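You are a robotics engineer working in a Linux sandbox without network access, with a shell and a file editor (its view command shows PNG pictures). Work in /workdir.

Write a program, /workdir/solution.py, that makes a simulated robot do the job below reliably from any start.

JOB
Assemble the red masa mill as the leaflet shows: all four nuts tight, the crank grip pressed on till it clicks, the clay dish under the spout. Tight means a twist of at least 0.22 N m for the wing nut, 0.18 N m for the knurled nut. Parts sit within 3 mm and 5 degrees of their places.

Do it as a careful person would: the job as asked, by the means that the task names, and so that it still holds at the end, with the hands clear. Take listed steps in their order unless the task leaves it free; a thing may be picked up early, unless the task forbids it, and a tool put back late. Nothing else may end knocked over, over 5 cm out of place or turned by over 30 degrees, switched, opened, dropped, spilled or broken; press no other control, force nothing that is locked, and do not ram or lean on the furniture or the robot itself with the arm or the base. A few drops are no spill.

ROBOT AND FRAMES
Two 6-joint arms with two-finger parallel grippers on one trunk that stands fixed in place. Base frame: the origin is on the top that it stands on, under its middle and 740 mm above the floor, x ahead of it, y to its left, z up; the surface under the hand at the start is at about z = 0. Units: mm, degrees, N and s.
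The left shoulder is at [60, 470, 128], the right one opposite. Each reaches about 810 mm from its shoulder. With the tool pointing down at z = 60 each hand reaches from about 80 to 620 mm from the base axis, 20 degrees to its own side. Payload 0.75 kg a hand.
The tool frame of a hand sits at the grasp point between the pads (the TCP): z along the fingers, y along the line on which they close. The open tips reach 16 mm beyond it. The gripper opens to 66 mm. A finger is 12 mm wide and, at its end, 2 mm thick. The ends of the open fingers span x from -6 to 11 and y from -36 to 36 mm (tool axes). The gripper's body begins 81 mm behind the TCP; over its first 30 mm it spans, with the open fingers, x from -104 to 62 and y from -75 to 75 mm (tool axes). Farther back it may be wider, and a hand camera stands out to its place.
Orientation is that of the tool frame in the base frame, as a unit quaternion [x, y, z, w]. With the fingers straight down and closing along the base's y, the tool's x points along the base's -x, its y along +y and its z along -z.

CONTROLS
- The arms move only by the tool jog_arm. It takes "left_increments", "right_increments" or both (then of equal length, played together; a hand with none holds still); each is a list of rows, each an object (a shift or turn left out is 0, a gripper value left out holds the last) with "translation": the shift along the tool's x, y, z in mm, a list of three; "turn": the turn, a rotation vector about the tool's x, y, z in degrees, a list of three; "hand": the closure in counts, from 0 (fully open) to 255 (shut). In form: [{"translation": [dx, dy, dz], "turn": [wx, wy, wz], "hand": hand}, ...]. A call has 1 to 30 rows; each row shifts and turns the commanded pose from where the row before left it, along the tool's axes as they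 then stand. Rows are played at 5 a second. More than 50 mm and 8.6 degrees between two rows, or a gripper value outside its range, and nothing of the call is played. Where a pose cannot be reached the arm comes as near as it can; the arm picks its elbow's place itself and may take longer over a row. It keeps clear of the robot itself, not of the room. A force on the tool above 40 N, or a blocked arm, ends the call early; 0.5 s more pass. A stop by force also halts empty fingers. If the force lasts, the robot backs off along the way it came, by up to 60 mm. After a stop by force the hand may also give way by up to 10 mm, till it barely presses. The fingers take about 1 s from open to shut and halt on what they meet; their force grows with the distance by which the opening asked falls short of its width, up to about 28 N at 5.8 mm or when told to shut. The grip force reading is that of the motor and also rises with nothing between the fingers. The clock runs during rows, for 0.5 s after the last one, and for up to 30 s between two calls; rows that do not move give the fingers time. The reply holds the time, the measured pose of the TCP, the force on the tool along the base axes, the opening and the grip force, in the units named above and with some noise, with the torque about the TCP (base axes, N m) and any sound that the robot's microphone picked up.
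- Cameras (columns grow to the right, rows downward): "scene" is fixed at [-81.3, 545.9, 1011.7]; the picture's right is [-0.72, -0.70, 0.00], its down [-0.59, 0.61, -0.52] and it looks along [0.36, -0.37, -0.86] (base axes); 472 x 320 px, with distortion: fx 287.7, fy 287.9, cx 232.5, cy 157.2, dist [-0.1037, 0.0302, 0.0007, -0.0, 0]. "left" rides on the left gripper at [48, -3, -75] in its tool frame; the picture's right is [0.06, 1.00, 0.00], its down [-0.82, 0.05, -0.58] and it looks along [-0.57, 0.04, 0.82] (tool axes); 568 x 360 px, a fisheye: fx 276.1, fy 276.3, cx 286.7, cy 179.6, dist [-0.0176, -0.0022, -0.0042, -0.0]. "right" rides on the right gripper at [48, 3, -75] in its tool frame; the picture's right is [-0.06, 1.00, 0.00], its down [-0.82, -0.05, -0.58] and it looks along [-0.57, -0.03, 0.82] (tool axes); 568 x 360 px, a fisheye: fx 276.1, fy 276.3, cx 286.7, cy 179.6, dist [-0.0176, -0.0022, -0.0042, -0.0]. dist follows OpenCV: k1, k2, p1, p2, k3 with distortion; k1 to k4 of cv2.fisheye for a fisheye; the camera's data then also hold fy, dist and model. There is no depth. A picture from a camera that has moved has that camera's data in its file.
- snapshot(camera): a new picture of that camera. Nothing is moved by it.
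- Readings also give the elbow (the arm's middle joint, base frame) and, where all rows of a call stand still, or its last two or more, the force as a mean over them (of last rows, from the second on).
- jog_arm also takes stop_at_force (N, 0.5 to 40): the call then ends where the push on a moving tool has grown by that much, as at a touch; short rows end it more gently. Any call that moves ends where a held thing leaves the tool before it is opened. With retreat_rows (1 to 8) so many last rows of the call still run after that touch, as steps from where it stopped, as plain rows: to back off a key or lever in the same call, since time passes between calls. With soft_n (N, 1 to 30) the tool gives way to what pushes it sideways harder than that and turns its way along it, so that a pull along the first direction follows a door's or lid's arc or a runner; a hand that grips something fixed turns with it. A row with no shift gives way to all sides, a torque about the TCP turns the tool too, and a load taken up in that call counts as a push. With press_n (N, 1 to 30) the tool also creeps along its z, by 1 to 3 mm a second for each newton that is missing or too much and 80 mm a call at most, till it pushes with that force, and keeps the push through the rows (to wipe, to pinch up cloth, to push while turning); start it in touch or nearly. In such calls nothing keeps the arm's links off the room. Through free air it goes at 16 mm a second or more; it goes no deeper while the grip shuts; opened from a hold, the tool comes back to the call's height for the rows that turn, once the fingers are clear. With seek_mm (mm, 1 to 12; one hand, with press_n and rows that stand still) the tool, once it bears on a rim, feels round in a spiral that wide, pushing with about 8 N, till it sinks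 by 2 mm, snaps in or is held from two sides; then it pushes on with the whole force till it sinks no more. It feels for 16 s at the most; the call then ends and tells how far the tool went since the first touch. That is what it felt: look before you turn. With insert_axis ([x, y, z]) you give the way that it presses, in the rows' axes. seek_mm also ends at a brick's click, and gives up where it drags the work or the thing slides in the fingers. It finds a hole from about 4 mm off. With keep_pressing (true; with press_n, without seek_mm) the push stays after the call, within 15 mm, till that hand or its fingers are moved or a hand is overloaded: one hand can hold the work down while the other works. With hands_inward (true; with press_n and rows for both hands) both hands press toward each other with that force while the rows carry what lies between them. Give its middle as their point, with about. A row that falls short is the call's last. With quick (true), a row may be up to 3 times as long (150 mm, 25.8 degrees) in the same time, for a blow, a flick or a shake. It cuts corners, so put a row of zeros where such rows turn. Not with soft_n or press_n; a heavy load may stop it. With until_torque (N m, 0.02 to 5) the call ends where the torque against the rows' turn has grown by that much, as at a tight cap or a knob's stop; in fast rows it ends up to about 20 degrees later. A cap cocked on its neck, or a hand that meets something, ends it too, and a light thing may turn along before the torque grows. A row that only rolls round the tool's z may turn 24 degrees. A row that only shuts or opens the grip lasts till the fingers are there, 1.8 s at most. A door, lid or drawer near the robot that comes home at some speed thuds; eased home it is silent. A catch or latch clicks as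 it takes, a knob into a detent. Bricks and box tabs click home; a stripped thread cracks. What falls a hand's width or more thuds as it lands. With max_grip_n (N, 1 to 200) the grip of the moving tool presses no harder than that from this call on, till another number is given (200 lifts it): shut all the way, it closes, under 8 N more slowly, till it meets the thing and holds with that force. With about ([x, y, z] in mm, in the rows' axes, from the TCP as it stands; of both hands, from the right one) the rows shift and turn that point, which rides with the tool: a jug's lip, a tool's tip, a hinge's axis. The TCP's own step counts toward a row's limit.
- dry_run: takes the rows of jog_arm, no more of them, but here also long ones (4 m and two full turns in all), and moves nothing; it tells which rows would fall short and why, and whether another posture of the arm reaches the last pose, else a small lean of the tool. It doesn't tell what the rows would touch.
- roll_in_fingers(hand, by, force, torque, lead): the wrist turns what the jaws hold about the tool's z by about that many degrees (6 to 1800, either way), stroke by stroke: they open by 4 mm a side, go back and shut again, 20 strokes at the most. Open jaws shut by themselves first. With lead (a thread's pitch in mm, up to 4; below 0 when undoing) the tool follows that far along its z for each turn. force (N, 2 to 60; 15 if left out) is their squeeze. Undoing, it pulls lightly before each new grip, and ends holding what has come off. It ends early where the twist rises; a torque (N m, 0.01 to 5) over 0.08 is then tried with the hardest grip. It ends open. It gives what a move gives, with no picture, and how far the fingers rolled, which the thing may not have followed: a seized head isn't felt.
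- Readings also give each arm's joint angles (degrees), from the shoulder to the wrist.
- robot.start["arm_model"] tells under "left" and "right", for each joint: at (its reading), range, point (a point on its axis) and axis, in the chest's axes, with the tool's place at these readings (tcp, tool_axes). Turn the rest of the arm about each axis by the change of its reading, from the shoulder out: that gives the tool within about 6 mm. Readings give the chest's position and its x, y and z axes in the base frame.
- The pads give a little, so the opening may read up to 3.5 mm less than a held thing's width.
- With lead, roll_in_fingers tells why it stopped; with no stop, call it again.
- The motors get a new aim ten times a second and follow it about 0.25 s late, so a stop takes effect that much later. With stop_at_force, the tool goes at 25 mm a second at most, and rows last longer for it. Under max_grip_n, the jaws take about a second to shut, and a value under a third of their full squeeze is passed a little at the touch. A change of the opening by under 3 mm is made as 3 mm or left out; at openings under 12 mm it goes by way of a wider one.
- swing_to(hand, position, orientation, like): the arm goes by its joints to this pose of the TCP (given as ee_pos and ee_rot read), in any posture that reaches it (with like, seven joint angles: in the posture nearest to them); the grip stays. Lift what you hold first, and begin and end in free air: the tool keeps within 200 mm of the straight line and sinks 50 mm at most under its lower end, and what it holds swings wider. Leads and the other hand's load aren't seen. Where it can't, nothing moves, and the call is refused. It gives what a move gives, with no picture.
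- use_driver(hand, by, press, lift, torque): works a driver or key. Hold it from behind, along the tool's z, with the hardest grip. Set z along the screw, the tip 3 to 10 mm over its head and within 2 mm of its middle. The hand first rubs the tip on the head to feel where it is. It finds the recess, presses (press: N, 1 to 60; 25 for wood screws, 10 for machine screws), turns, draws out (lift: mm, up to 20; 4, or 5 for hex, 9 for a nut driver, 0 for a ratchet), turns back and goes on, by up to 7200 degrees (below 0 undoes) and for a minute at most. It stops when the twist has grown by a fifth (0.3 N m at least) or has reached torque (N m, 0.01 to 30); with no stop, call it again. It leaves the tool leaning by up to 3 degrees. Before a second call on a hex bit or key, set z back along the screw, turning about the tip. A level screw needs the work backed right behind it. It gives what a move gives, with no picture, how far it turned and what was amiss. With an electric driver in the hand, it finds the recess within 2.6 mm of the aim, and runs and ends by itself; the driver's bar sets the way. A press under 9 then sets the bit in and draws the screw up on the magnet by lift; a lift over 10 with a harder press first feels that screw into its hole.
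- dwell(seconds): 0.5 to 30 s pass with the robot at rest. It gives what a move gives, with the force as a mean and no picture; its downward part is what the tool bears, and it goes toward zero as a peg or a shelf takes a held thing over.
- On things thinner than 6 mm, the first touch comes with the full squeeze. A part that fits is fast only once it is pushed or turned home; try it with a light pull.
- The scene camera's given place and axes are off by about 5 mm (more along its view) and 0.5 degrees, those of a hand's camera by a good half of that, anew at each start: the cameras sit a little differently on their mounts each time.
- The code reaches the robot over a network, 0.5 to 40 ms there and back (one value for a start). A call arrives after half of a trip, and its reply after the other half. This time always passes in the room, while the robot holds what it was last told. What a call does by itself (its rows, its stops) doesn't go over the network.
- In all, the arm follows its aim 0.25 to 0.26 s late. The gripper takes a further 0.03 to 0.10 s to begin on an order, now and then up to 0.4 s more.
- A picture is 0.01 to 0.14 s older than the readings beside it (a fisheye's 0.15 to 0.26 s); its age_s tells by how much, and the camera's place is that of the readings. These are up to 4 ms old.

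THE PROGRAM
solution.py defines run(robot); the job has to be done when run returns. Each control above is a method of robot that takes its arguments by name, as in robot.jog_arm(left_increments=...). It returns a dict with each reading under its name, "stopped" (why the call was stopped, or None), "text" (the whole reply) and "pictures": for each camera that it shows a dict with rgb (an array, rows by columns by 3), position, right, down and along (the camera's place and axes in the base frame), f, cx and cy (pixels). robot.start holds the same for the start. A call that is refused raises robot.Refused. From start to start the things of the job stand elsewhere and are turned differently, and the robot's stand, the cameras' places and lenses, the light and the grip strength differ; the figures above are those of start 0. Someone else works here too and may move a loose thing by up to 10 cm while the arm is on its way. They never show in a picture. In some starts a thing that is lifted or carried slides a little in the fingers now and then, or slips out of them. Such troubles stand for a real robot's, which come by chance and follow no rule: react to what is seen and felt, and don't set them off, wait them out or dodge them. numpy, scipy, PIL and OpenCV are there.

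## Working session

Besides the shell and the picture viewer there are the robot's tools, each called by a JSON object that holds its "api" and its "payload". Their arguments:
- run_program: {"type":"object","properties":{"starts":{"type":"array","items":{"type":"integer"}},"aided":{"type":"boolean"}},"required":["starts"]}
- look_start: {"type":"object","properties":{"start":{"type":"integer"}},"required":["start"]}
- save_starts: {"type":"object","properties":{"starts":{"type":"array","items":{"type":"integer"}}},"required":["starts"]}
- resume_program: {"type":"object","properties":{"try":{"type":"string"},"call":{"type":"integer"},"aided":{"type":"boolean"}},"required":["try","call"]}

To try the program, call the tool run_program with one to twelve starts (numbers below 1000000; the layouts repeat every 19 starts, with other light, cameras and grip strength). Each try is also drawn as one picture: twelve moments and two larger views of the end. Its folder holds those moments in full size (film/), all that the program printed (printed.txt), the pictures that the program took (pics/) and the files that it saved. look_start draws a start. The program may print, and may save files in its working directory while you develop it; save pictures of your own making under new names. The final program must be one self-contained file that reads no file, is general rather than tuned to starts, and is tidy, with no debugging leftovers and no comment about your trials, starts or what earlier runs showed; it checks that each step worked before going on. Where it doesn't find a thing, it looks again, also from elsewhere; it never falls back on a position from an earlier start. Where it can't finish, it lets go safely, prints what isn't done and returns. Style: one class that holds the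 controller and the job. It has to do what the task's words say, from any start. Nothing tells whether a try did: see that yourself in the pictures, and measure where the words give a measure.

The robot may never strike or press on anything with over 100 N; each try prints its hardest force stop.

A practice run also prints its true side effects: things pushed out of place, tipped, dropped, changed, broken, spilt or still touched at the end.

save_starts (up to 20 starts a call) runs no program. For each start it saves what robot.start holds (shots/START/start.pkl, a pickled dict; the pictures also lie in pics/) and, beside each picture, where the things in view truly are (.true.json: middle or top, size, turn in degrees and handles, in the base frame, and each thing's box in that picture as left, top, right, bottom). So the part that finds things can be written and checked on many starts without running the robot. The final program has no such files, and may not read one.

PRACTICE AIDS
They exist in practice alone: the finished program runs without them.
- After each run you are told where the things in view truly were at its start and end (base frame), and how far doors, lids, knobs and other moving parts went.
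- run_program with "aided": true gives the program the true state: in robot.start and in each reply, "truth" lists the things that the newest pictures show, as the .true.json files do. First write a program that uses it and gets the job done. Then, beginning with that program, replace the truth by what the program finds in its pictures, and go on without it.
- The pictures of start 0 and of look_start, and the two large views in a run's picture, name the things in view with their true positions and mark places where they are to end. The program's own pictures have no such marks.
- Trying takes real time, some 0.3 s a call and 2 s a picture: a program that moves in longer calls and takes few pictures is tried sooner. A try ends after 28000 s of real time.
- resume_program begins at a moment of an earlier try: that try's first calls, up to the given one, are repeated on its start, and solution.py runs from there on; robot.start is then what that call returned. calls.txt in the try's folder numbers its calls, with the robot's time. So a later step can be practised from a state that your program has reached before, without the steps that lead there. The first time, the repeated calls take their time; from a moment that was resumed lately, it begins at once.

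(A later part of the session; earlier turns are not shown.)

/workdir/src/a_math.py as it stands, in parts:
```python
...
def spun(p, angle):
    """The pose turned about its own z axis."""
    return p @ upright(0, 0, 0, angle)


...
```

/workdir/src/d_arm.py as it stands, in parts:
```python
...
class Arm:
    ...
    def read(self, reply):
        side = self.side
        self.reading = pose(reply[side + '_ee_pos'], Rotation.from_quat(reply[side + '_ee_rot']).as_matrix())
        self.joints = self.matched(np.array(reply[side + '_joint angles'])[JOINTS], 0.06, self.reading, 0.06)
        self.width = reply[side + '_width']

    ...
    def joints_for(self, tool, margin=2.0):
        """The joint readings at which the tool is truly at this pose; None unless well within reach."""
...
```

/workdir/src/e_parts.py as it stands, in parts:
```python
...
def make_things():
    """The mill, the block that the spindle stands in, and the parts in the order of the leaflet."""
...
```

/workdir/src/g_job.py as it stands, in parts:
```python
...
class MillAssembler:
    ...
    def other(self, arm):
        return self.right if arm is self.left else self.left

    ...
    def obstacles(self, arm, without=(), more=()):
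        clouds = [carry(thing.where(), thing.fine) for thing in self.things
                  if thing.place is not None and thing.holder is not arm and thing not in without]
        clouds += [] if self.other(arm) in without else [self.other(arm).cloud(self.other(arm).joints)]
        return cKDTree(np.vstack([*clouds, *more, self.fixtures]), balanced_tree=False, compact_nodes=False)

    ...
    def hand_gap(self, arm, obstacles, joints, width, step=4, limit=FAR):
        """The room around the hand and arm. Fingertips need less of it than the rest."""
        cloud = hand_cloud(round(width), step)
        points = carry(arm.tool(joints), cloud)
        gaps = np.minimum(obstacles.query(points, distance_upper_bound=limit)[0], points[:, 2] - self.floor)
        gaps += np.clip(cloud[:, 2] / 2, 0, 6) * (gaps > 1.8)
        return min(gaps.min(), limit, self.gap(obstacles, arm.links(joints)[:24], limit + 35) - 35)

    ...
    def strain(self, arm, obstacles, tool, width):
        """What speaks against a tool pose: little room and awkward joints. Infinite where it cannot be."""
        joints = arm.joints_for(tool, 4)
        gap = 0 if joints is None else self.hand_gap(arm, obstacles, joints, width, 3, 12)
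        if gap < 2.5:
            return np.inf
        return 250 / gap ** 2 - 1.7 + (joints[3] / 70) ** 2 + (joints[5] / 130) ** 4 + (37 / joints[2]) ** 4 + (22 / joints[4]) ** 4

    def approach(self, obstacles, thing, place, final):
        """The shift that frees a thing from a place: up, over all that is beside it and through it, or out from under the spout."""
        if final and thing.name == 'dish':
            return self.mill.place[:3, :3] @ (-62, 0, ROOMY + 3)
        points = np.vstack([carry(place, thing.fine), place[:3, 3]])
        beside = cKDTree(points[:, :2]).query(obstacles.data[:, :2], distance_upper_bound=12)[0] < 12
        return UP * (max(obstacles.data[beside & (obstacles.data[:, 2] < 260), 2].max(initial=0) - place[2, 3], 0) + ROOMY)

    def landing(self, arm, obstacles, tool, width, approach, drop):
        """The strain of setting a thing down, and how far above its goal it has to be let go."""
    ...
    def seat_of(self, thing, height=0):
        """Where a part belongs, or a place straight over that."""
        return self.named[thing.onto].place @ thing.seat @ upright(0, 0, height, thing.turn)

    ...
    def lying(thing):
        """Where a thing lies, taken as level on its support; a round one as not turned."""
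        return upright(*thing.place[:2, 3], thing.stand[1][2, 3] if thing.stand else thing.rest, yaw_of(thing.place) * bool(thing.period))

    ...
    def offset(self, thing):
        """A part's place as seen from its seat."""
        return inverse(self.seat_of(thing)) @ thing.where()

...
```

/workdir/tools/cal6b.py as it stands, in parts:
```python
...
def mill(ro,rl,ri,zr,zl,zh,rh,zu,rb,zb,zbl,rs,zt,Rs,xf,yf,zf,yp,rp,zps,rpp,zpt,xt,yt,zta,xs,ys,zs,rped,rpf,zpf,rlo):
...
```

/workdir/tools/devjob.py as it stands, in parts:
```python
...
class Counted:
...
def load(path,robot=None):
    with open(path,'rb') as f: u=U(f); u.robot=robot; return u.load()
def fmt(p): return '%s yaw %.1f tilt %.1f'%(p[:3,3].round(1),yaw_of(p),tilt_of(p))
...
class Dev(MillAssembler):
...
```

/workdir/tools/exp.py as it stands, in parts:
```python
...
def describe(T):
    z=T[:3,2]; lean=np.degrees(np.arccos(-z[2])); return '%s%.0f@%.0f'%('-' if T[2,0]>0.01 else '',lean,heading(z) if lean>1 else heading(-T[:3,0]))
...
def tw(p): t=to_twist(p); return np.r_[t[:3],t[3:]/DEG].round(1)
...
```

{"api": "run_program", "payload": {"starts": [0,1,2,3,5,6,7,8,9,10], "aided": true}}

```text
start 0: the program ran to its end; ended at 706 s after 360 calls; force stops 0; side effects: none; picture: runs/051_start0/film.png
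truly, at the start (base frame, mm): bronze bush middle [363.0, -46.0, 11.0], turned -81.0 degrees; mill spindle middle [154.0, -258.0, 98.0], turned -68.0 degrees; masa wiper middle [254.0, 137.0, 9.0], turned -43.0 degrees; grinding plate middle [271.0, 311.0, 12.0], turned -93.0 degrees; corn hopper middle [427.0, 535.0, 35.0], turned -90.0 degrees; feed worm middle [292.0, -143.0, 17.0], turned -89.0 degrees; ring gasket middle [257.0, 480.0, 16.0], turned -107.0 degrees; upper plate middle [451.0, 351.0, 15.0], turned -90.0 degrees; bearing bridge middle [521.0, -194.0, 7.0], turned -88.0 degrees; nylon bush middle [342.0, -146.0, 12.0], turned -78.0 degrees; mill crank middle [421.0, -164.0, 15.0], turned -86.0 degrees; crank washer middle [135.0, -212.0, 39.0], turned -68.0 degrees; clay dish middle [340.0, -328.0, 19.0], turned -102.0 degrees; wing nut middle [246.0, -22.0, 10.0], turned 20.0 degrees; wing nut middle [177.0, 5.0, 10.0], turned -16.0 degrees; wing nut middle [203.0, -124.0, 10.0], turned 19.0 degrees
truly, at the end (base frame, mm): mill spindle middle [395.0, 90.0, 140.0], turned 117.0 degrees; grinding plate middle [395.0, 91.0, 93.0], turned -152.0 degrees; corn hopper middle [427.0, 535.0, 35.0], turned -90.0 degrees; feed worm middle [396.0, 90.0, 122.0], turned 27.0 degrees; upper plate middle [389.0, 80.0, 109.0], turned 150.0 degrees; bearing bridge middle [521.0, -194.0, 7.0], turned -88.0 degrees; nylon bush middle [341.0, -147.0, 12.0], turned -77.0 degrees; mill crank middle [421.0, -164.0, 15.0], turned -86.0 degrees; crank washer middle [135.0, -212.0, 39.0], turned -68.0 degrees; clay dish middle [340.0, -328.0, 19.0], turned -102.0 degrees; wing nut middle [482.0, 90.0, 119.0], turned 135.0 degrees; wing nut middle [203.0, -124.0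, 10.0], turned 19.0 degrees; knurled nut middle [298.0, -18.0, 9.0], turned -84.0 degrees; crank grip middle [297.0, -89.0, 21.0], turned -118.0 degrees; leaflet middle [644.0, 350.0, 133.0], turned -90.0 degrees; spindle block middle [145.0, -238.0, 19.0], turned -68.0 degrees
5 troubles; Not done: fitting the wing nut; tightening the wing nuts; fitting the hopper; fitting the bridge; fitting the  / VERDICT [('corn hopper', [427.0, 535.0, 35.0], 0.0, 0, -90.0), ('bearing bridge', [521.0, -194.0, 7.0], 0.0, 0 /

start 1: the program ran to its end; ended at 1342 s after 809 calls; force stops 0; side effects: none; picture: runs/051_start1/film.png
truly, at the start (base frame, mm): bronze bush middle [348.0, -57.0, 11.0], turned -98.0 degrees; mill spindle middle [179.0, -323.0, 98.0], turned -108.0 degrees; masa wiper middle [190.0, 135.0, 9.0], turned -28.0 degrees; grinding plate middle [281.0, 318.0, 12.0], turned -100.0 degrees; corn hopper middle [462.0, 576.0, 35.0], turned -96.0 degrees; feed worm middle [364.0, -190.0, 17.0], turned -98.0 degrees; ring gasket middle [241.0, 506.0, 16.0], turned -72.0 degrees; upper plate middle [452.0, 352.0, 15.0], turned -90.0 degrees; bearing bridge middle [606.0, -150.0, 7.0], turned -78.0 degrees; nylon bush middle [305.0, -182.0, 12.0], turned -116.0 degrees; mill crank middle [505.0, -107.0, 15.0], turned -69.0 degrees; crank washer middle [194.0, -275.0, 39.0], turned -108.0 degrees; clay dish middle [375.0, -312.0, 19.0], turned -109.0 degrees; wing nut middle [175.0, 27.0, 10.0], turned 12.0 degrees; wing nut middle [157.0, -39.0, 10.0], turned 11.0 degrees; wing nut middle [253.0, -128.0, 10.0], turned 31.0 degrees
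truly, at the end (base frame, mm): mill spindle middle [397.0, 90.0, 140.0], turned 121.0 degrees; corn hopper middle [462.0, 576.0, 35.0], turned -96.0 degrees; feed worm middle [397.0, 89.0, 122.0], turned -58.0 degrees; ring gasket middle [395.0, 91.0, 92.0], turned 161.0 degrees; upper plate middle [389.0, 80.0, 109.0], turned 150.0 degrees; bearing bridge middle [606.0, -150.0, 7.0], turned -78.0 degrees; nylon bush middle [305.0, -182.0, 12.0], turned -116.0 degrees; mill crank middle [505.0, -107.0, 15.0], turned -69.0 degrees; crank washer middle [194.0, -276.0, 39.0], turned -108.0 degrees; clay dish middle [375.0, -312.0, 19.0], turned -109.0 degrees; wing nut middle [482.0, 90.0, 113.0], turned -48.0 degrees; wing nut middle [352.0, 15.0, 113.0], turned -176.0 degrees; wing nut middle [352.0, 165.0, 113.0], turned 88.0 degrees; knurled nut middle [290.0, 22.0, 9.0], turned -73.0 degrees; crank grip middle [389.0, -111.0, 21.0], turned -74.0 degrees; leaflet middle [644.0, 350.0, 133.0], turned -90.0 degrees
5 troubles; Not done: fitting the hopper; fitting the bridge; fitting the nylon bush; fitting the crank; fitting the washe / VERDICT [('corn hopper', [462.0, 576.0, 35.0], 0.0, 0, -96.0), ('bearing bridge', [606.0, -150.0, 7.0], 0.0, 0 /

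start 2: the program ran to its end; ended at 816 s after 507 calls; force stops 0; side effects: none; picture: runs/051_start2/film.png
truly, at the start (base frame, mm): bronze bush middle [299.0, -68.0, 11.0], turned -81.0 degrees; mill spindle middle [204.0, -323.0, 98.0], turned -64.0 degrees; masa wiper middle [280.0, 129.0, 9.0], turned -56.0 degrees; grinding plate middle [229.0, 332.0, 12.0], turned -81.0 degrees; corn hopper middle [446.0, 568.0, 35.0], turned -85.0 degrees; feed worm middle [292.0, -132.0, 17.0], turned -103.0 degrees; ring gasket middle [242.0, 484.0, 16.0], turned -83.0 degrees; upper plate middle [448.0, 341.0, 15.0], turned -92.0 degrees; bearing bridge middle [591.0, -204.0, 7.0], turned -83.0 degrees; nylon bush middle [349.0, -183.0, 12.0], turned -103.0 degrees; mill crank middle [453.0, -131.0, 15.0], turned -64.0 degrees; crank washer middle [182.0, -279.0, 39.0], turned -64.0 degrees; clay dish middle [362.0, -297.0, 19.0], turned -81.0 degrees; wing nut middle [197.0, -31.0, 10.0], turned -12.0 degrees; wing nut middle [213.0, -109.0, 10.0], turned 31.0 degrees; wing nut middle [216.0, -183.0, 10.0], turned 8.0 degrees
truly, at the end (base frame, mm): mill spindle middle [394.0, 88.0, 140.0], turned -154.0 degrees; grinding plate middle [394.0, 89.0, 93.0], turned -154.0 degrees; corn hopper middle [446.0, 568.0, 35.0], turned -85.0 degrees; feed worm middle [394.0, 88.0, 122.0], turned -64.0 degrees; upper plate middle [388.0, 80.0, 109.0], turned 150.0 degrees; bearing bridge middle [591.0, -204.0, 7.0], turned -83.0 degrees; nylon bush middle [349.0, -183.0, 12.0], turned -103.0 degrees; mill crank middle [453.0, -131.0, 15.0], turned -64.0 degrees; crank washer middle [181.0, -279.0, 39.0], turned -64.0 degrees; clay dish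 middle [362.0, -297.0, 19.0], turned -81.0 degrees; wing nut middle [351.0, 15.0, 119.0], turned -165.0 degrees; wing nut middle [482.0, 90.0, 115.0], turned 61.0 degrees; wing nut middle [351.0, 165.0, 119.0], turned 143.0 degrees; knurled nut middle [321.0, -4.0, 9.0], turned -113.0 degrees; crank grip middle [358.0, -98.0, 21.0], turned -100.0 degrees; spindle block middle [194.0, -304.0, 19.0], turned -64.0 degrees
5 troubles; Not done: tightening the wing nuts; fitting the hopper; fitting the bridge; fitting the nylon bush; fitting th / VERDICT [('corn hopper', [446.0, 568.0, 35.0], 0.0, 0, -85.0), ('bearing bridge', [591.0, -204.0, 7.0], 0.0, 0 /

start 3: the program ran to its end; ended at 361 s after 205 calls; force stops 0; side effects: none; picture: runs/051_start3/film.png
truly, at the start (base frame, mm): bronze bush middle [177.0, 49.0, 11.0], turned -76.0 degrees; mill spindle middle [182.0, -322.0, 98.0], turned -101.0 degrees; masa wiper middle [255.0, 161.0, 9.0], turned -62.0 degrees; grinding plate middle [206.0, 324.0, 12.0], turned -74.0 degrees; corn hopper middle [442.0, 559.0, 35.0], turned -63.0 degrees; feed worm middle [305.0, -147.0, 17.0], turned -101.0 degrees; ring gasket middle [248.0, 516.0, 16.0], turned -105.0 degrees; upper plate middle [452.0, 352.0, 15.0], turned -90.0 degrees; bearing bridge middle [572.0, -218.0, 7.0], turned -84.0 degrees; nylon bush middle [343.0, -216.0, 12.0], turned -99.0 degrees; mill crank middle [500.0, -6.0, 15.0], turned -76.0 degrees; crank washer middle [191.0, -273.0, 39.0], turned -101.0 degrees; clay dish middle [383.0, -310.0, 19.0], turned -88.0 degrees; wing nut middle [229.0, -12.0, 10.0], turned 8.0 degrees; wing nut middle [167.0, -57.0, 10.0], turned 9.0 degrees; wing nut middle [90.0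, -20.0, 10.0], turned -4.0 degrees
truly, at the end (base frame, mm): bronze bush middle [240.0, 137.0, 13.0], turned -7.0 degrees; mill spindle middle [182.0, -322.0, 98.0], turned -101.0 degrees; masa wiper middle [255.0, 166.0, 9.0], turned -64.0 degrees; grinding plate middle [206.0, 324.0, 12.0], turned -74.0 degrees; corn hopper middle [442.0, 559.0, 35.0], turned -63.0 degrees; feed worm middle [305.0, -147.0, 17.0], turned -101.0 degrees; ring gasket middle [248.0, 516.0, 16.0], turned -105.0 degrees; upper plate middle [452.0, 352.0, 15.0], turned -90.0 degrees; bearing bridge middle [572.0, -218.0, 7.0], turned -84.0 degrees; nylon bush middle [343.0, -216.0, 12.0], turned -99.0 degrees; mill crank middle [500.0, -6.0, 15.0], turned -76.0 degrees; crank washer middle [191.0, -273.0, 39.0], turned -101.0 degrees; clay dish middle [383.0, -310.0, 19.0], turned -88.0 degrees; wing nut middle [229.0, -12.0, 10.0], turned 8.0 degrees; wing nut middle [167.0, -57.0, 10.0], turned 9.0 degrees; wing nut middle [90.0, -20.0, 10.0], turned -4.0 degrees
5 troubles; Not done: fitting the bronze bush; fitting the spindle; fitting the wiper; fitting the grinding plate; fitting / VERDICT [('bronze bush', [240.0, 137.0, 13.0], -9.0, 67, -7.0), ('mill spindle', [182.0, -322.0, 98.0], 7.0, 0 /

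start 5: the program ran to its end; ended at 894 s after 503 calls; force stops 0; side effects: none; picture: runs/051_start5/film.png
truly, at the start (base frame, mm): bronze bush middle [336.0, -58.0, 11.0], turned -87.0 degrees; mill spindle middle [224.0, -331.0, 98.0], turned -121.0 degrees; masa wiper middle [238.0, 162.0, 9.0], turned -33.0 degrees; grinding plate middle [220.0, 318.0, 12.0], turned -105.0 degrees; corn hopper middle [453.0, 546.0, 35.0], turned -82.0 degrees; feed worm middle [367.0, -200.0, 17.0], turned -85.0 degrees; ring gasket middle [257.0, 490.0, 16.0], turned -100.0 degrees; upper plate middle [452.0, 352.0, 15.0], turned -90.0 degrees; bearing bridge middle [557.0, -201.0, 7.0], turned -103.0 degrees; nylon bush middle [260.0, -176.0, 12.0], turned -96.0 degrees; mill crank middle [442.0, -125.0, 15.0], turned -94.0 degrees; crank washer middle [250.0, -288.0, 39.0], turned -121.0 degrees; clay dish middle [394.0, -305.0, 19.0], turned -114.0 degrees; wing nut middle [345.0, -108.0, 10.0], turned -35.0 degrees; wing nut middle [141.0, -27.0, 10.0], turned -20.0 degrees; wing nut middle [204.0, -179.0, 10.0], turned 0.0 degrees
truly, at the end (base frame, mm): mill spindle middle [395.0, 90.0, 140.0], turned 121.0 degrees; corn hopper middle [453.0, 546.0, 35.0], turned -82.0 degrees; feed worm middle [395.0, 90.0, 122.0], turned -59.0 degrees; upper plate middle [389.0, 80.0, 109.0], turned 150.0 degrees; bearing bridge middle [557.0, -201.0, 7.0], turned -103.0 degrees; nylon bush middle [260.0, -176.0, 12.0], turned -96.0 degrees; mill crank middle [442.0, -125.0, 15.0], turned -94.0 degrees; crank washer middle [250.0, -288.0, 39.0], turned -121.0 degrees; clay dish middle [394.0, -305.0, 19.0], turned -114.0 degrees; wing nut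 middle [345.0, -108.0, 10.0], turned -35.0 degrees; wing nut middle [141.0, -27.0, 10.0], turned -20.0 degrees; wing nut middle [482.0, 90.0, 119.0], turned 78.0 degrees; knurled nut middle [208.0, -51.0, 9.0], turned -76.0 degrees; crank grip middle [464.0, 1.0, 21.0], turned -114.0 degrees; leaflet middle [648.0, 386.0, 133.0], turned -90.0 degrees; spindle block middle [235.0, -312.0, 19.0], turned -121.0 degrees
5 troubles; Not done: fitting the wing nut; tightening the wing nuts; fitting the hopper; fitting the bridge; fitting the  / VERDICT [('corn hopper', [453.0, 546.0, 35.0], 0.0, 0, -82.0), ('bearing bridge', [557.0, -201.0, 7.0], 0.0, 0 /

start 6: the program ran to its end; ended at 717 s after 375 calls; force stops 0; side effects: none; picture: runs/051_start6/film.png
truly, at the start (base frame, mm): bronze bush middle [283.0, -118.0, 11.0], turned -120.0 degrees; mill spindle middle [141.0, -254.0, 98.0], turned -58.0 degrees; masa wiper middle [225.0, 181.0, 9.0], turned -44.0 degrees; grinding plate middle [259.0, 335.0, 12.0], turned -90.0 degrees; corn hopper middle [444.0, 522.0, 35.0], turned -90.0 degrees; feed worm middle [356.0, -189.0, 17.0], turned -103.0 degrees; ring gasket middle [241.0, 515.0, 16.0], turned -91.0 degrees; upper plate middle [452.0, 352.0, 15.0], turned -90.0 degrees; bearing bridge middle [522.0, -131.0, 7.0], turned -99.0 degrees; nylon bush middle [222.0, -94.0, 12.0], turned -96.0 degrees; mill crank middle [423.0, -127.0, 15.0], turned -101.0 degrees; crank washer middle [115.0, -212.0, 39.0], turned -58.0 degrees; clay dish middle [389.0, -344.0, 19.0], turned -81.0 degrees; wing nut middle [301.0, 27.0, 10.0], turned -48.0 degrees; wing nut middle [246.0, 7.0, 10.0], turned 31.0 degrees; wing nut middle [136.0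, -83.0, 10.0], turned -17.0 degrees
truly, at the end (base frame, mm): mill spindle middle [397.0, 88.0, 140.0], turned 117.0 degrees; grinding plate middle [396.0, 89.0, 93.0], turned -152.0 degrees; corn hopper middle [444.0, 522.0, 35.0], turned -90.0 degrees; feed worm middle [397.0, 89.0, 122.0], turned -63.0 degrees; upper plate middle [389.0, 80.0, 109.0], turned 150.0 degrees; bearing bridge middle [522.0, -131.0, 7.0], turned -99.0 degrees; nylon bush middle [222.0, -94.0, 12.0], turned -96.0 degrees; mill crank middle [423.0, -127.0, 15.0], turned -101.0 degrees; crank washer middle [115.0, -211.0, 39.0], turned -58.0 degrees; clay dish middle [389.0, -344.0, 19.0], turned -81.0 degrees; wing nut middle [482.0, 90.0, 119.0], turned 136.0 degrees; wing nut middle [136.0, -83.0, 10.0], turned -17.0 degrees; knurled nut middle [315.0, -42.0, 9.0], turned -56.0 degrees; crank grip middle [350.0, -94.0, 21.0], turned -85.0 degrees; leaflet middle [644.0, 350.0, 133.0], turned -90.0 degrees; spindle block middle [130.0, -234.0, 19.0], turned -58.0 degrees
5 troubles; Not done: fitting the wing nut; tightening the wing nuts; fitting the hopper; fitting the bridge; fitting the  / VERDICT [('corn hopper', [444.0, 522.0, 35.0], 0.0, 0, -90.0), ('bearing bridge', [522.0, -131.0, 7.0], 0.0, 0 /

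start 7: the program ran to its end; ended at 943 s after 736 calls; force stops 0; side effects: mill upper plate is still touched; picture: runs/051_start7/film.png
truly, at the start (base frame, mm): bronze bush middle [304.0, -70.0, 11.0], turned -88.0 degrees; mill spindle middle [208.0, -290.0, 98.0], turned -68.0 degrees; masa wiper middle [214.0, 159.0, 9.0], turned -67.0 degrees; grinding plate middle [296.0, 312.0, 12.0], turned -85.0 degrees; corn hopper middle [445.0, 548.0, 35.0], turned -79.0 degrees; feed worm middle [356.0, -196.0, 17.0], turned -107.0 degrees; ring gasket middle [253.0, 491.0, 16.0], turned -68.0 degrees; upper plate middle [452.0, 352.0, 15.0], turned -90.0 degrees; bearing bridge middle [590.0, -220.0, 7.0], turned -69.0 degrees; nylon bush middle [255.0, -153.0, 12.0], turned -93.0 degrees; mill crank middle [474.0, -119.0, 15.0], turned -113.0 degrees; crank washer middle [189.0, -244.0, 39.0], turned -68.0 degrees; clay dish middle [359.0, -331.0, 19.0], turned -73.0 degrees; wing nut middle [162.0, 17.0, 10.0], turned -59.0 degrees; wing nut middle [159.0, -46.0, 10.0], turned -22.0 degrees; wing nut middle [339.0, -140.0, 10.0], turned 49.0 degrees
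truly, at the end (base frame, mm): mill spindle middle [397.0, 90.0, 140.0], turned 118.0 degrees; grinding plate middle [396.0, 90.0, 93.0], turned -152.0 degrees; corn hopper middle [445.0, 548.0, 35.0], turned -79.0 degrees; feed worm middle [397.0, 90.0, 122.0], turned -62.0 degrees; ring gasket middle [395.0, 90.0, 92.0], turned -176.0 degrees; upper plate middle [460.0, 354.0, 32.0], turned -89.0 degrees; bearing bridge middle [590.0, -220.0, 7.0], turned -69.0 degrees; nylon bush middle [255.0, -153.0, 12.0], turned -93.0 degrees; mill crank middle [474.0, -119.0, 15.0], turned -113.0 degrees; crank washer middle [189.0, -244.0, 39.0], turned -68.0 degrees; clay dish middle [359.0, -331.0, 19.0], turned -73.0 degrees; wing nut middle [162.0, 17.0, 10.0], turned -59.0 degrees; wing nut middle [159.0, -46.0, 10.0], turned -22.0 degrees; wing nut middle [339.0, -140.0, 10.0], turned 49.0 degrees; knurled nut middle [296.0, 32.0, 9.0], turned -110.0 degrees; crank grip middle [460.0, -9.0, 21.0], turned -113.0 degrees
10 troubles; Not done: fitting the upper plate; fitting the wing nut; tightening the wing nuts; fitting the hopper; fitting / VERDICT [('corn hopper', [445.0, 548.0, 35.0], 0.0, 0, -79.0), ('upper plate', [460.0, 354.0, 32.0], 16.0, 1,  /

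start 8: the program ran to its end; ended at 187 s after 104 calls; force stops 0; side effects: mill spindle is still touched; picture: runs/051_start8/film.png
truly, at the start (base frame, mm): bronze bush middle [287.0, -91.0, 11.0], turned -62.0 degrees; mill spindle middle [192.0, -267.0, 98.0], turned -114.0 degrees; masa wiper middle [204.0, 141.0, 9.0], turned -49.0 degrees; grinding plate middle [252.0, 319.0, 12.0], turned -96.0 degrees; corn hopper middle [441.0, 541.0, 35.0], turned -99.0 degrees; feed worm middle [358.0, -188.0, 17.0], turned -69.0 degrees; ring gasket middle [257.0, 504.0, 16.0], turned -107.0 degrees; upper plate middle [452.0, 352.0, 15.0], turned -90.0 degrees; bearing bridge middle [559.0, -109.0, 7.0], turned -80.0 degrees; nylon bush middle [303.0, -188.0, 12.0], turned -82.0 degrees; mill crank middle [463.0, -103.0, 15.0], turned -115.0 degrees; crank washer middle [212.0, -221.0, 39.0], turned -114.0 degrees; clay dish middle [355.0, -296.0, 19.0], turned -92.0 degrees; wing nut middle [243.0, 14.0, 10.0], turned -7.0 degrees; wing nut middle [319.0, -1.0, 10.0], turned 17.0 degrees; wing nut middle [171.0, -98.0, 10.0], turned 49.0 degrees
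truly, at the end (base frame, mm): bronze bush middle [395.0, 90.0, 60.0], turned 0.0 degrees; mill spindle middle [190.0, -253.0, 99.0], turned -113.0 degrees; masa wiper middle [204.0, 141.0, 9.0], turned -49.0 degrees; grinding plate middle [252.0, 319.0, 12.0], turned -96.0 degrees; corn hopper middle [441.0, 541.0, 35.0], turned -99.0 degrees; feed worm middle [358.0, -188.0, 17.0], turned -69.0 degrees; ring gasket middle [257.0, 504.0, 16.0], turned -107.0 degrees; upper plate middle [452.0, 352.0, 15.0], turned -90.0 degrees; bearing bridge middle [559.0, -109.0, 7.0], turned -80.0 degrees; nylon bush middle [303.0, -188.0, 12.0], turned -82.0 degrees; mill crank middle [463.0, -103.0, 15.0], turned -115.0 degrees; crank washer middle [212.0, -207.0, 39.0], turned -120.0 degrees; clay dish middle [355.0, -296.0, 19.0], turned -92.0 degrees; wing nut middle [319.0, -1.0, 10.0], turned 17.0 degrees; wing nut middle [171.0, -98.0, 10.0], turned 49.0 degrees; knurled nut middle [344.0, -46.0, 9.0], turned -97.0 degrees
10 troubles; Not done: fitting the spindle; fitting the wiper; fitting the grinding plate; fitting the worm; fitting the ga / VERDICT [('mill spindle', [190.0, -253.0, 99.0], 8.0, 4, -113.0), ('masa wiper', [204.0, 141.0, 9.0], 0.0, 0,  /

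start 9: the program ran to its end; ended at 843 s after 470 calls; force stops 0; side effects: none; picture: runs/051_start9/film.png
truly, at the start (base frame, mm): bronze bush middle [325.0, -48.0, 11.0], turned -116.0 degrees; mill spindle middle [146.0, -232.0, 98.0], turned -56.0 degrees; masa wiper middle [207.0, 171.0, 9.0], turned -23.0 degrees; grinding plate middle [224.0, 310.0, 12.0], turned -86.0 degrees; corn hopper middle [435.0, 585.0, 35.0], turned -74.0 degrees; feed worm middle [280.0, -135.0, 17.0], turned -99.0 degrees; ring gasket middle [245.0, 497.0, 16.0], turned -116.0 degrees; upper plate middle [452.0, 352.0, 15.0], turned -90.0 degrees; bearing bridge middle [593.0, -217.0, 7.0], turned -111.0 degrees; nylon bush middle [340.0, -122.0, 12.0], turned -75.0 degrees; mill crank middle [490.0, -149.0, 15.0], turned -94.0 degrees; crank washer middle [118.0, -190.0, 39.0], turned -56.0 degrees; clay dish middle [290.0, -309.0, 19.0], turned -93.0 degrees; wing nut middle [230.0, 36.0, 10.0], turned -23.0 degrees; wing nut middle [131.0, 35.0, 10.0], turned 25.0 degrees; wing nut middle [239.0, -186.0, 10.0], turned 24.0 degrees
truly, at the end (base frame, mm): mill spindle middle [395.0, 91.0, 140.0], turned 117.0 degrees; corn hopper middle [435.0, 585.0, 35.0], turned -74.0 degrees; feed worm middle [394.0, 91.0, 122.0], turned 27.0 degrees; upper plate middle [388.0, 80.0, 110.0], turned 150.0 degrees; bearing bridge middle [593.0, -217.0, 7.0], turned -111.0 degrees; nylon bush middle [340.0, -122.0, 12.0], turned -75.0 degrees; mill crank middle [490.0, -149.0, 15.0], turned -94.0 degrees; crank washer middle [118.0, -191.0, 39.0], turned -56.0 degrees; clay dish middle [290.0, -309.0, 19.0], turned -93.0 degrees; wing nut middle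 [482.0, 90.0, 119.0], turned 133.0 degrees; wing nut middle [351.0, 165.0, 119.0], turned 164.0 degrees; knurled nut middle [311.0, 21.0, 9.0], turned -66.0 degrees; crank grip middle [432.0, -115.0, 21.0], turned -95.0 degrees; leaflet middle [644.0, 350.0, 133.0], turned -90.0 degrees; gasket rest middle [245.0, 497.0, 7.0], turned -116.0 degrees; spindle block middle [134.0, -214.0, 19.0], turned -56.0 degrees
6 troubles; Not done: fitting the wing nut; tightening the wing nuts; fitting the hopper; fitting the bridge; fitting the  / VERDICT [('corn hopper', [435.0, 585.0, 35.0], 0.0, 0, -74.0), ('bearing bridge', [593.0, -217.0, 7.0], 0.0, 0 /

start 10: the program ran to its end; ended at 835 s after 500 calls; force stops 0; side effects: none; picture: runs/051_start10/film.png
truly, at the start (base frame, mm): bronze bush middle [292.0, -44.0, 11.0], turned -78.0 degrees; mill spindle middle [220.0, -318.0, 98.0], turned -101.0 degrees; masa wiper middle [197.0, 163.0, 9.0], turned -65.0 degrees; grinding plate middle [230.0, 331.0, 12.0], turned -102.0 degrees; corn hopper middle [445.0, 579.0, 35.0], turned -74.0 degrees; feed worm middle [296.0, -121.0, 17.0], turned -98.0 degrees; ring gasket middle [263.0, 499.0, 16.0], turned -86.0 degrees; upper plate middle [452.0, 352.0, 15.0], turned -90.0 degrees; bearing bridge middle [529.0, -84.0, 7.0], turned -71.0 degrees; nylon bush middle [290.0, -200.0, 12.0], turned -88.0 degrees; mill crank middle [423.0, -149.0, 15.0], turned -93.0 degrees; crank washer middle [229.0, -269.0, 39.0], turned -101.0 degrees; clay dish middle [369.0, -309.0, 19.0], turned -105.0 degrees; wing nut middle [195.0, -17.0, 10.0], turned -22.0 degrees; wing nut middle [229.0, 48.0, 10.0], turned -43.0 degrees; wing nut middle [238.0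, -154.0, 10.0], turned 46.0 degrees
truly, at the end (base frame, mm): mill spindle middle [396.0, 92.0, 140.0], turned 118.0 degrees; corn hopper middle [445.0, 579.0, 35.0], turned -74.0 degrees; feed worm middle [395.0, 92.0, 122.0], turned 27.0 degrees; upper plate middle [389.0, 80.0, 109.0], turned 150.0 degrees; bearing bridge middle [529.0, -84.0, 7.0], turned -71.0 degrees; nylon bush middle [290.0, -200.0, 12.0], turned -88.0 degrees; mill crank middle [423.0, -149.0, 15.0], turned -93.0 degrees; crank washer middle [229.0, -269.0, 39.0], turned -101.0 degrees; clay dish middle [369.0, -309.0, 19.0], turned -105.0 degrees; wing nut middle [195.0, -17.0, 10.0], turned -22.0 degrees; wing nut middle [229.0, 48.0, 10.0], turned -43.0 degrees; wing nut middle [482.0, 90.0, 119.0], turned 66.0 degrees; knurled nut middle [299.0, 20.0, 9.0], turned -52.0 degrees; crank grip middle [364.0, -109.0, 21.0], turned -68.0 degrees; leaflet middle [644.0, 350.0, 133.0], turned -90.0 degrees; spindle block middle [223.0, -297.0, 19.0], turned -101.0 degrees
5 troubles; Not done: fitting the wing nut; tightening the wing nuts; fitting the hopper; fitting the bridge; fitting the  / VERDICT [('corn hopper', [445.0, 579.0, 35.0], 0.0, 0, -74.0), ('bearing bridge', [529.0, -84.0, 7.0], 0.0, 0, /
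```

```bash
cd /workdir; for n in 0 1 2 3 5 6 7 8 9 10; do echo "== $n: $(grep ' ck ' runs/051_start$n/out.txt | tail -2 | head -1)"; grep -n "Trouble\|FIND\|SOUND" runs/051_start$n/out.txt | cut -c1-130 | sed 's/^[0-9]*://' | uniq -c; done
```

```text
== 0: [336 539s] ck 09 call 336 cpu 82 real 857
      1 [46 105s]  FIND bronze bush
      5 Trouble: no hand can bring the wing nut to its place
== 1: [769 1291s] ck 20 call 769 cpu 194 real 1926
      5 Trouble: the left arm stopped: stopped in row 6 (left hand): the arm was blocked (forearm on something outside); the commanded 
== 2: [480 748s] ck 12 call 480 cpu 97 real 1224
      5 Trouble: the left arm finds no clear way
== 3: [44 80s] ck 01 call 44 cpu 26 real 127
      1 Trouble: the left arm stopped: stopped in row 8 (left hand): the held thing left the tool; the commanded pose is now the measure
      1 [59 124s]  FIND bronze bush
      1 [86 174s]  FIND bronze bush
      1 Trouble: the bronze bush is nowhere to be seen
      1 [118 227s]  FIND bronze bush
      1 Trouble: the bronze bush is nowhere to be seen
      1 [146 271s]  FIND bronze bush
      1 Trouble: the bronze bush is nowhere to be seen
      1 [174 317s]  FIND bronze bush
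      1 Trouble: the bronze bush is nowhere to be seen
== 5: [475 722s] ck 09 call 475 cpu 111 real 1096
      5 Trouble: no hand can bring the wing nut to its place
== 6: [350 547s] ck 09 call 350 cpu 85 real 845
      5 Trouble: no hand can bring the wing nut to its place
== 7: [299 473s] ck 07 call 299 cpu 89 real 720
      2 Trouble: the upper plate does not go in
      1 Trouble: the left arm finds no clear way
      7 Trouble: the left hand finds no way out
== 8: [75 153s] ck 02 call 75 cpu 38 real 215
      1 [48 117s]  FIND bronze bush
      1 Trouble: the left arm cannot reach along its way
      9 Trouble: the left hand finds no way out
== 9: [447 677s] ck 10 call 447 cpu 98 real 1098
      1 Trouble: the left fingers closed to 0.0 mm, not to 13 mm
      1 [338 524s]  FIND wing nut
      5 Trouble: no hand can bring the wing nut to its place
== 10: [477 669s] ck 09 call 477 cpu 90 real 1097
      5 Trouble: no hand can bring the wing nut to its place
```

```bash
cd /workdir; cat > tools/o.sh <<'E'
#!/bin/bash
# compact view of out.txt
grep -v " ck \|VERDICT\|Not done" /workdir/runs/$1/out.txt | sed -e 's/  */ /g; s/\[ /[/g; s/ \]/]/g; s/\.0\b//g; s/moves/mv/' | cut -c1-${2:-120}
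E
chmod +x tools/o.sh; for n in 0 5 10; do echo "== $n"; tools/o.sh 051_start$n | grep -v "RECOVER\|no hand\|down"; done
```

```text
== 0
[43 79s] bronze bush [364. -42.] r 11.5 30@105 -> 30@31 drop 0 
[46 105s] FIND bronze bush
[50 112s] found [371.7 -110.4 -0.6] yaw -0 tilt 0.1
[50 112s] bronze bush [372. -110.] l 7.8 20@-60 -> 20@-44 drop 0 
[78 154s] gate 12 mv 8 [0.8 -1.6 6.2 -0. 0. -0.2]
[83 158s] inspect True [-0.1 -0.7 1.6 -0.6 -0.2 0.] [([395, 89], [49, 71], -53, 0)]
[83 158s] spindle [156. -256.] r 6.6 55@-157 -> 55@29 drop 0 
[115 209s] gate 21.5 mv 14 [0.2 -0.1 17.9 -0.5 -0.1 0.1]
[122 214s] inspect True [-0.9 -0. 2.2 0. -0.1 -0.1] [([395, 89], [49, 231], 118, 0)]
[122 214s] wiper [253. 140.] l 8.7 45@-87 -> 45@-16 drop 12 
[143 253s] gate 139 mv 3 [-0.9 0. 131.3 -0.1 0. -0.]
[150 261s] gate 74 mv 5 [-0.9 -0.6 68.2 -0. -0.1 0.4]
[159 269s] inspect True [1.2 1.5 0.5 0.3 -0.7 1.] [([395, 89], [63, 81], 29, 0)]
[159 269s] grinding plate [267. 314.] l 1.1 -45@82 -> -45@29 drop 0 
[184 313s] gate 121 mv 9 [-0.2 1.7 116.7 -0.1 0.1 0.2]
[193 322s] gate 56 mv 7 [-0.8 0.2 48. 0.2 0.1 -0.]
[201 330s] inspect True [0. 1.2 -0.4 0.2 -0.6 -0.4] [([395, 91], [81, 105], -152, 0)]
[201 330s] worm [293. -139.] l 3 45@-89 -> 45@28 drop 0 
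[224 370s] gate 97 mv 4 [-0.5 -0.2 90.5 -0. -0.2 -0.1]
[229 376s] gate 32 mv 3 [0.3 0.9 24.7 0.1 0.1 -0.1]
[235 381s] inspect True [-0.1 -0.1 -0.5 0. -0.7 0.3] [([396, 90], [105, 139], 27, 0)]
[235 381s] gasket [252. 482.] l 4.9 -20@165 -> -20@61 drop 8 
[264 436s] inspect True [0.4 0.4 0.5 0.7 0.4 0.] [([395, 90], [90, 94], 149, 0)]
[264 436s] upper plate [434. 356.] l 1.6 -45@105 -> -45@-14 drop 0 
[289 480s] gate 45 mv 8 [-1.6 1.2 36.7 -0.2 0.1 0.1]
[303 492s] gate 22 mv 12 [-0.1 -0.1 18.9 -0.4 -0.3 -0.2]
[309 497s] inspect True [-1. 0.6 1.9 0.2 0.5 0.3] [([389, 80], [94, 124], 150, 0)]
[309 497s] wing nut [245. -19.] l 4.6 10@-158 -> 10@-44 drop 0 
[331 536s] gate 12 mv 4 [-0.4 -0.4 6.6 0.1 0.2 -0.3]
[336 539s] inspect True [-0.5 -0.2 7.8 0.5 -0.3 -0.1] [([482, 90], [110, 129], 135, 0)]
== 5
[45 84s] bronze bush [339. -61.] l 4.1 -10@-0 -> -10@165 drop 0 
[74 158s] gate 12 mv 10 [-0.1 -0.2 3.7 -0.1 -0.1 0.]
[79 161s] inspect True [-1.2 -0.1 -0.2 -0.3 0.2 0.3] [([395, 90], [49, 71], 78, 0)]
[79 161s] spindle [225. -332.] r 6 55@149 -> 55@28 drop 0 
[107 205s] gate 21.5 mv 10 [-0.1 -0.6 9.8 0.2 -0.1 0.]
[112 208s] inspect True [1.3 -1.4 0.2 -0.3 -0. 5.2] [([395, 91], [49, 231], 120, 0)]
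[112 208s] wiper [243. 159.] l 12.5 40@-78 -> 40@-12 drop 16 
[134 246s] gate 139 mv 4 [0.6 0.1 131.8 -0.2 0.2 0.1]
[146 258s] gate 74 mv 10 [0.2 -0.9 67.3 0.1 0.1 0.3]
[154 265s] inspect True [-1. 0.3 -1.5 0.3 1.3 0.2] [([395, 91], [63, 81], 30, 0)]
[154 265s] grinding plate [226. 315.] l 1.3 -45@85 -> -45@15 drop 0 
[157 277s] grinding plate [226. 317.] l 1.5 -45@75 -> -45@30 drop 0 
[183 312s] gate 121 mv 12 [-0.1 -2. 115.2 -0.3 -0.1 0.1]
[190 319s] gate 56 mv 5 [-0.1 0.1 50.1 0.1 -0.1 -0.1]
[198 327s] inspect True [0.2 -0.4 1. 0.5 -0.2 0.4] [([395, 91], [81, 105], -150, 0)]
[198 327s] worm [368. -202.] l 3.4 45@-63 -> 45@-30 drop 0 
[226 370s] gate 97 mv 6 [-0.5 0.3 91.7 0.1 0.3 -0.2]
[241 385s] gate 32 mv 13 [-0.2 0.5 27.3 -0.1 0.3 -0.]
[248 391s] inspect True [-1.5 -0. -0.1 0.4 -0.1 0.1] [([395, 90], [105, 139], -59, 0)]
[248 391s] gasket [264. 486.] l 4.9 -20@180 -> -20@60 drop 8 
[277 447s] inspect True [0.1 0.6 -0.1 0.4 0.2 0.] [([395, 91], [90, 94], 139, 0)]
[277 447s] upper plate [446. 347.] l 1.8 -45@104 -> -45@-15 drop 0 
[305 497s] gate 45 mv 13 [1. -2.3 35.8 -0.2 -0.2 -0.1]
[319 509s] gate 22 mv 12 [1.4 0.2 15.7 0.1 -0.3 -0.3]
[325 514s] inspect True [0.6 -1.2 1.7 -0.2 -0.1 -0.1] [([389, 80], [94, 124], 150, 0)]
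[325 514s] wing nut [206. -180.] r 11.9 0@-16 -> 0@45 drop 0 stage [240. 40.]
[343 561s] wing nut [240. 40.] l 5.6 10@-120 -> 10@-105 drop 0 
[470 719s] gate 12 mv 104 [1.3 -1.5 7.2 -0.2 0.1 -0.1]
[475 722s] inspect True [-0.1 -1. 5.8 -0.1 0.1 1.3] [([482, 90], [110, 129], 77, 0)]
== 10
[43 78s] bronze bush [300. -43.] l 1.8 0@-105 -> 0@-30 drop 0 
[66 136s] gate 12 mv 3 [-0.1 0.3 5.6 -0.2 0.1 0.1]
[71 139s] inspect True [0. -0.7 0.6 -1.1 0.3 0.1] [([395, 90], [49, 71], -2, 0)]
[71 139s] spindle [229. -319.] r 6 55@169 -> 55@28 drop 0 
[103 188s] gate 21.5 mv 15 [-0.8 0.3 17.6 -0.2 -0.3 -0.1]
[110 194s] inspect True [-0.4 -0.5 2.1 0. -0. 1.3] [([395, 90], [49, 231], 119, 0)]
[110 194s] wiper [204. 164.] l 7.6 45@-111 -> 45@-15 drop 12 
[134 234s] gate 139 mv 8 [0.9 1.1 131.5 0.1 -0.1 -0.3]
[145 246s] gate 74 mv 9 [-0.6 0.2 68.4 0.2 0.2 0.1]
[154 254s] inspect True [-0.9 -0.2 -0.6 -0.7 -0.3 0.3] [([395, 91], [63, 81], 28, 0)]
[154 254s] grinding plate [237. 333.] l 1.2 -45@88 -> -45@29 drop 0 
[157 268s] grinding plate [237. 333.] l 1.2 -45@78 -> -45@29 drop 0 
[186 307s] gate 121 mv 15 [0.2 0.6 114.6 -0.4 0.1 -0.2]
[199 321s] gate 56 mv 11 [0.3 -0.4 50.7 -0.3 -0.4 0.]
[207 328s] inspect True [-0.7 -1. -0.9 0.7 0.2 0.2] [([395, 91], [81, 105], -151, 0)]
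[207 328s] worm [305. -121.] l 2.8 45@-100 -> 45@28 drop 0 
[232 369s] gate 97 mv 7 [-0.4 0.6 89. -0.4 0.1 -0.]
[248 386s] gate 32 mv 14 [0.3 -1.3 27.3 0.3 -0.1 0.1]
[254 390s] inspect True [-0.4 0.6 0.3 -0.7 -0.5 -0.1] [([395, 90], [105, 139], 27, 0)]
[254 390s] gasket [269. 501.] l 4.9 -20@165 -> -20@60 drop 8 
[285 447s] inspect True [0.4 1.3 1.1 0.6 0. 0.] [([396, 90], [90, 94], 167, 0)]
[285 447s] upper plate [448. 354.] l 1.4 -45@105 -> -45@-15 drop 0 
[311 494s] gate 45 mv 11 [0. -0.7 38.4 -0.1 -0. 0.1]
[447 626s] gate 22 mv 128 [2.4 -0.6 16.3 0.2 -0.2 -0.1]
[453 631s] inspect True [0.4 -1.3 1.7 -0.4 -0.3 0.2] [([389, 80], [94, 124], 150, 0)]
[453 631s] wing nut [247. -154.] l 7.4 30@-119 -> 30@-105 drop 0 
[472 666s] gate 12 mv 2 [-1.8 -1.2 7.4 -0.8 0.5 -0.1]
[477 669s] inspect True [0.6 -1.2 6.5 -0.2 1. 5.] [([482, 90], [110, 129], 66, 0)]
```

```bash
cd /workdir
cat > tools/ck.py <<'E'
exec(open('/workdir/tools/exp.py').read())
os.chdir('/workdir/v')
def ck(run,name):
    s=load(f'/workdir/runs/{run}/ck_{name}.pkl',Counted(type('R',(),dict(start={},Refused=None))))
    s.fixtures=Dev.__mro__[1].make_fixtures() if hasattr(Dev,'make_fixtures') else s.fixtures
    for a,b in zip(s.things,make_things()):
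        for k,v in vars(b).items():
            if k not in ('place','holder','seated','way','perch','turn','stand','rest') or k not in vars(a): setattr(a,k,v)
    s.keep=False; s.log=lambda *a:0
    return s
E
cat > /tmp/a.py <<'E'
exec(open('/workdir/tools/ck.py').read())
for run,k in (('051_start0','09'),('051_start5','09'),('051_start9','10')):
    s=ck(run,k); th=s.things[int(k)+1]; print(run,th.name,fmt(th.place),'mill',fmt(s.mill.place),'spindle',tw(s.offset(s.named['spindle'])),'upper',tw(s.offset(s.named['upper plate'])))
    th.turn=0
    for arm in s.arms:
        obs=s.obstacles(arm,[th,s.other(arm)]); ap=s.approach(obs,th,s.seat_of(th),True)
        takes=[(g.cost+s.strain(arm,obs,s.lying(th)@g.tool,g.width+12),g) for g in th.grips]
        print(arm.side,'approach',ap,'takes',sum(c<np.inf for c,g in takes))
        res=[]
        for g in th.grips[:16]:
            for t in ROUND:
                tool=spun(s.seat_of(th),t)@g.tool; j=arm.joints_for(tool,4)
                if j is not None: res.append((s.hand_gap(arm,obs,j,20,3,12),s.landing(arm,obs,tool,13,ap,0)[0],describe(tool)))
        print(sorted(res,reverse=True)[:4])
E
python3 /tmp/a.py
```

```text
051_start0 wing nut [ 202.9 -121.5   -0.7] yaw 20.3 tilt 0.0 mill [393.5  94.1  -0. ] yaw 0.5 tilt 0.0 spindle [-0.6 -0.4  2.1 -0.2  0.4 -1.4] upper [-1.   0.6  1.9  0.2  0.5  0.3]
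left approach [ 0.  0. 28.] takes 13
[(np.float64(1.7447950518889748), inf, '-20@16'), (np.float64(1.7447950518888886), inf, '-20@16'), (np.float64(1.6504824043489579), inf, '-20@91'), (np.float64(1.6504824043489579), inf, '-20@91')]
right approach [ 0.  0. 28.] takes 59
[(np.float64(1.0015251816155168), inf, '45@61'), (np.float64(1.0015251816154687), inf, '45@61'), (np.float64(0.8871314119511616), inf, '40@61'), (np.float64(0.8871314119510735), inf, '40@61')]
051_start5 wing nut [ 347.  -110.4   -0. ] yaw 143.3 tilt 0.0 mill [399.1  86.7  -0. ] yaw -0.5 tilt 0.0 spindle [ 0.6 -0.6  1.3 -0.2 -0.3  1.9] upper [ 0.6 -1.2  1.7 -0.2 -0.1 -0.1]
left approach [ 0.  0. 28.] takes 11
[(np.float64(1.7163897209151822), inf, '30@-75'), (np.float64(1.7163897209151804), inf, '30@-75'), (np.float64(1.653072548855052), inf, '-20@-15'), (np.float64(1.653072548855052), inf, '-20@-15')]
right approach [ 0.  0. 28.] takes 96
[(np.float64(1.5101837766039736), inf, '45@45'), (np.float64(1.5101837766039363), inf, '45@45'), (np.float64(1.4658217431277427), inf, '45@60'), (np.float64(1.4658217431275737), inf, '45@60')]
051_start9 wing nut [231.8  35.   -0.5] yaw 155.7 tilt 0.0 mill [397.6  88.5  -0. ] yaw -0.4 tilt 0.0 spindle [ 0.7 -1.   1.1  0.5  0.6  0. ] upper [-2.4 -1.   1.8 -0.6  0.4 -0.6]
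left approach [ 0.  0. 28.] takes 49
[(np.float64(1.458493419980358), inf, '-20@-90'), (np.float64(1.4584934199802269), inf, '-20@-90'), (np.float64(1.3691768754999052), inf, '30@-150'), (np.float64(1.3691768754999052), inf, '30@-150')]
right approach [ 0.  0. 28.] takes 36
[(np.float64(1.330768204262174), inf, '-20@-15'), (np.float64(1.3307682042621116), inf, '-20@-15'), (np.float64(1.1783497647043253), inf, '30@75'), (np.float64(1.1783497647043253), inf, '30@75')]
```

```bash
cd /workdir; tools/o.sh 051_start1 150 | tail -32 | grep -v "down\|RECOVER" | uniq; grep -m1 "blocked" runs/051_start1/log.txt | cut -c1-400; grep -n -m1 "blocked" runs/051_start1/calls.txt; python3 -c "
import cv2; i=cv2.imread('runs/051_start1/film.png'); h=i.shape[0]; cv2.imwrite('v/a.png',i[600:,:640])"
```

```text
[361 566s] inspect True [-1.6 -0. 6.1 -0.1 -0.1 -1.] [([482, 90], [110, 129], 150, 0)]
[361 566s] wing nut [247. -127.] l 7.2 20@-118 -> 20@-60 drop 0 
[385 604s] gate 12 mv 6 [-0.9 -0.4 9. -0.2 0.2 0.1]
[391 609s] inspect True [0.9 0.2 6.2 -0.3 0.7 -2.6] [([352, 165], [110, 129], 88, 0)]
[391 609s] wing nut [150. -36.] r 9.5 20@176 -> 20@30 drop 0 
[499 728s] gate 12 mv 73 [0.7 0.7 6.3 0. 0.3 0.1]
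[504 731s] inspect True [0.1 0.9 5.7 -0.3 0.3 0.1] [([352, 15], [110, 129], -135, 0)]
[634 1057s] twist 0.40
[643 1068s] twist 0.55
[654 1100s] twist 0.26
[667 1118s] twist 0.86
[692 1168s] twist 0.56
[730 1224s] twist 0.57
[749 1258s] twist 0.72
[766 1288s] twist 0.63
[769 1291s] hopper [453. 576.] l 0.5 33@-90 -> 33@-60 drop 0 
Trouble: the left arm stopped: stopped in row 6 (left hand): the arm was blocked (forearm on something outside); the commanded pose is now the measure
[778 1308s] hopper [453. 576.] l 0.5 33@-90 -> 33@-60 drop 0 
Trouble: the left arm stopped: stopped in row 6 (left hand): the arm was blocked (forearm on something outside); the commanded pose is now the measure
[785 1316s] hopper [453. 576.] l 0.5 33@-90 -> 33@-60 drop 0 
Trouble: the left arm stopped: stopped in row 6 (left hand): the arm was blocked (forearm on something outside); the commanded pose is now the measure
[792 1325s] hopper [453. 576.] l 0.5 33@-90 -> 33@-60 drop 0 
Trouble: the left arm stopped: stopped in row 6 (left hand): the arm was blocked (forearm on something outside); the commanded pose is now the measure
[799 1334s] hopper [453. 576.] l 0.5 33@-90 -> 33@-60 drop 0 
Trouble: the left arm stopped: stopped in row 6 (left hand): the arm was blocked (forearm on something outside); the commanded pose is now the measure
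[773 1303s] jog_arm stopped in row 6 (left hand): the arm was blocked (forearm on something outside); the commanded pose is now the measured one {"left joints allow a turn about the tool's z of": [130.0, -210.0], 'the left forearm leant on something, up to 35 N': '', 'hardest press of base, trunk or arm so far': '31 N', 'stops so far': 1} left joints allow a turn about the tool's z of: [130.0, -21
```

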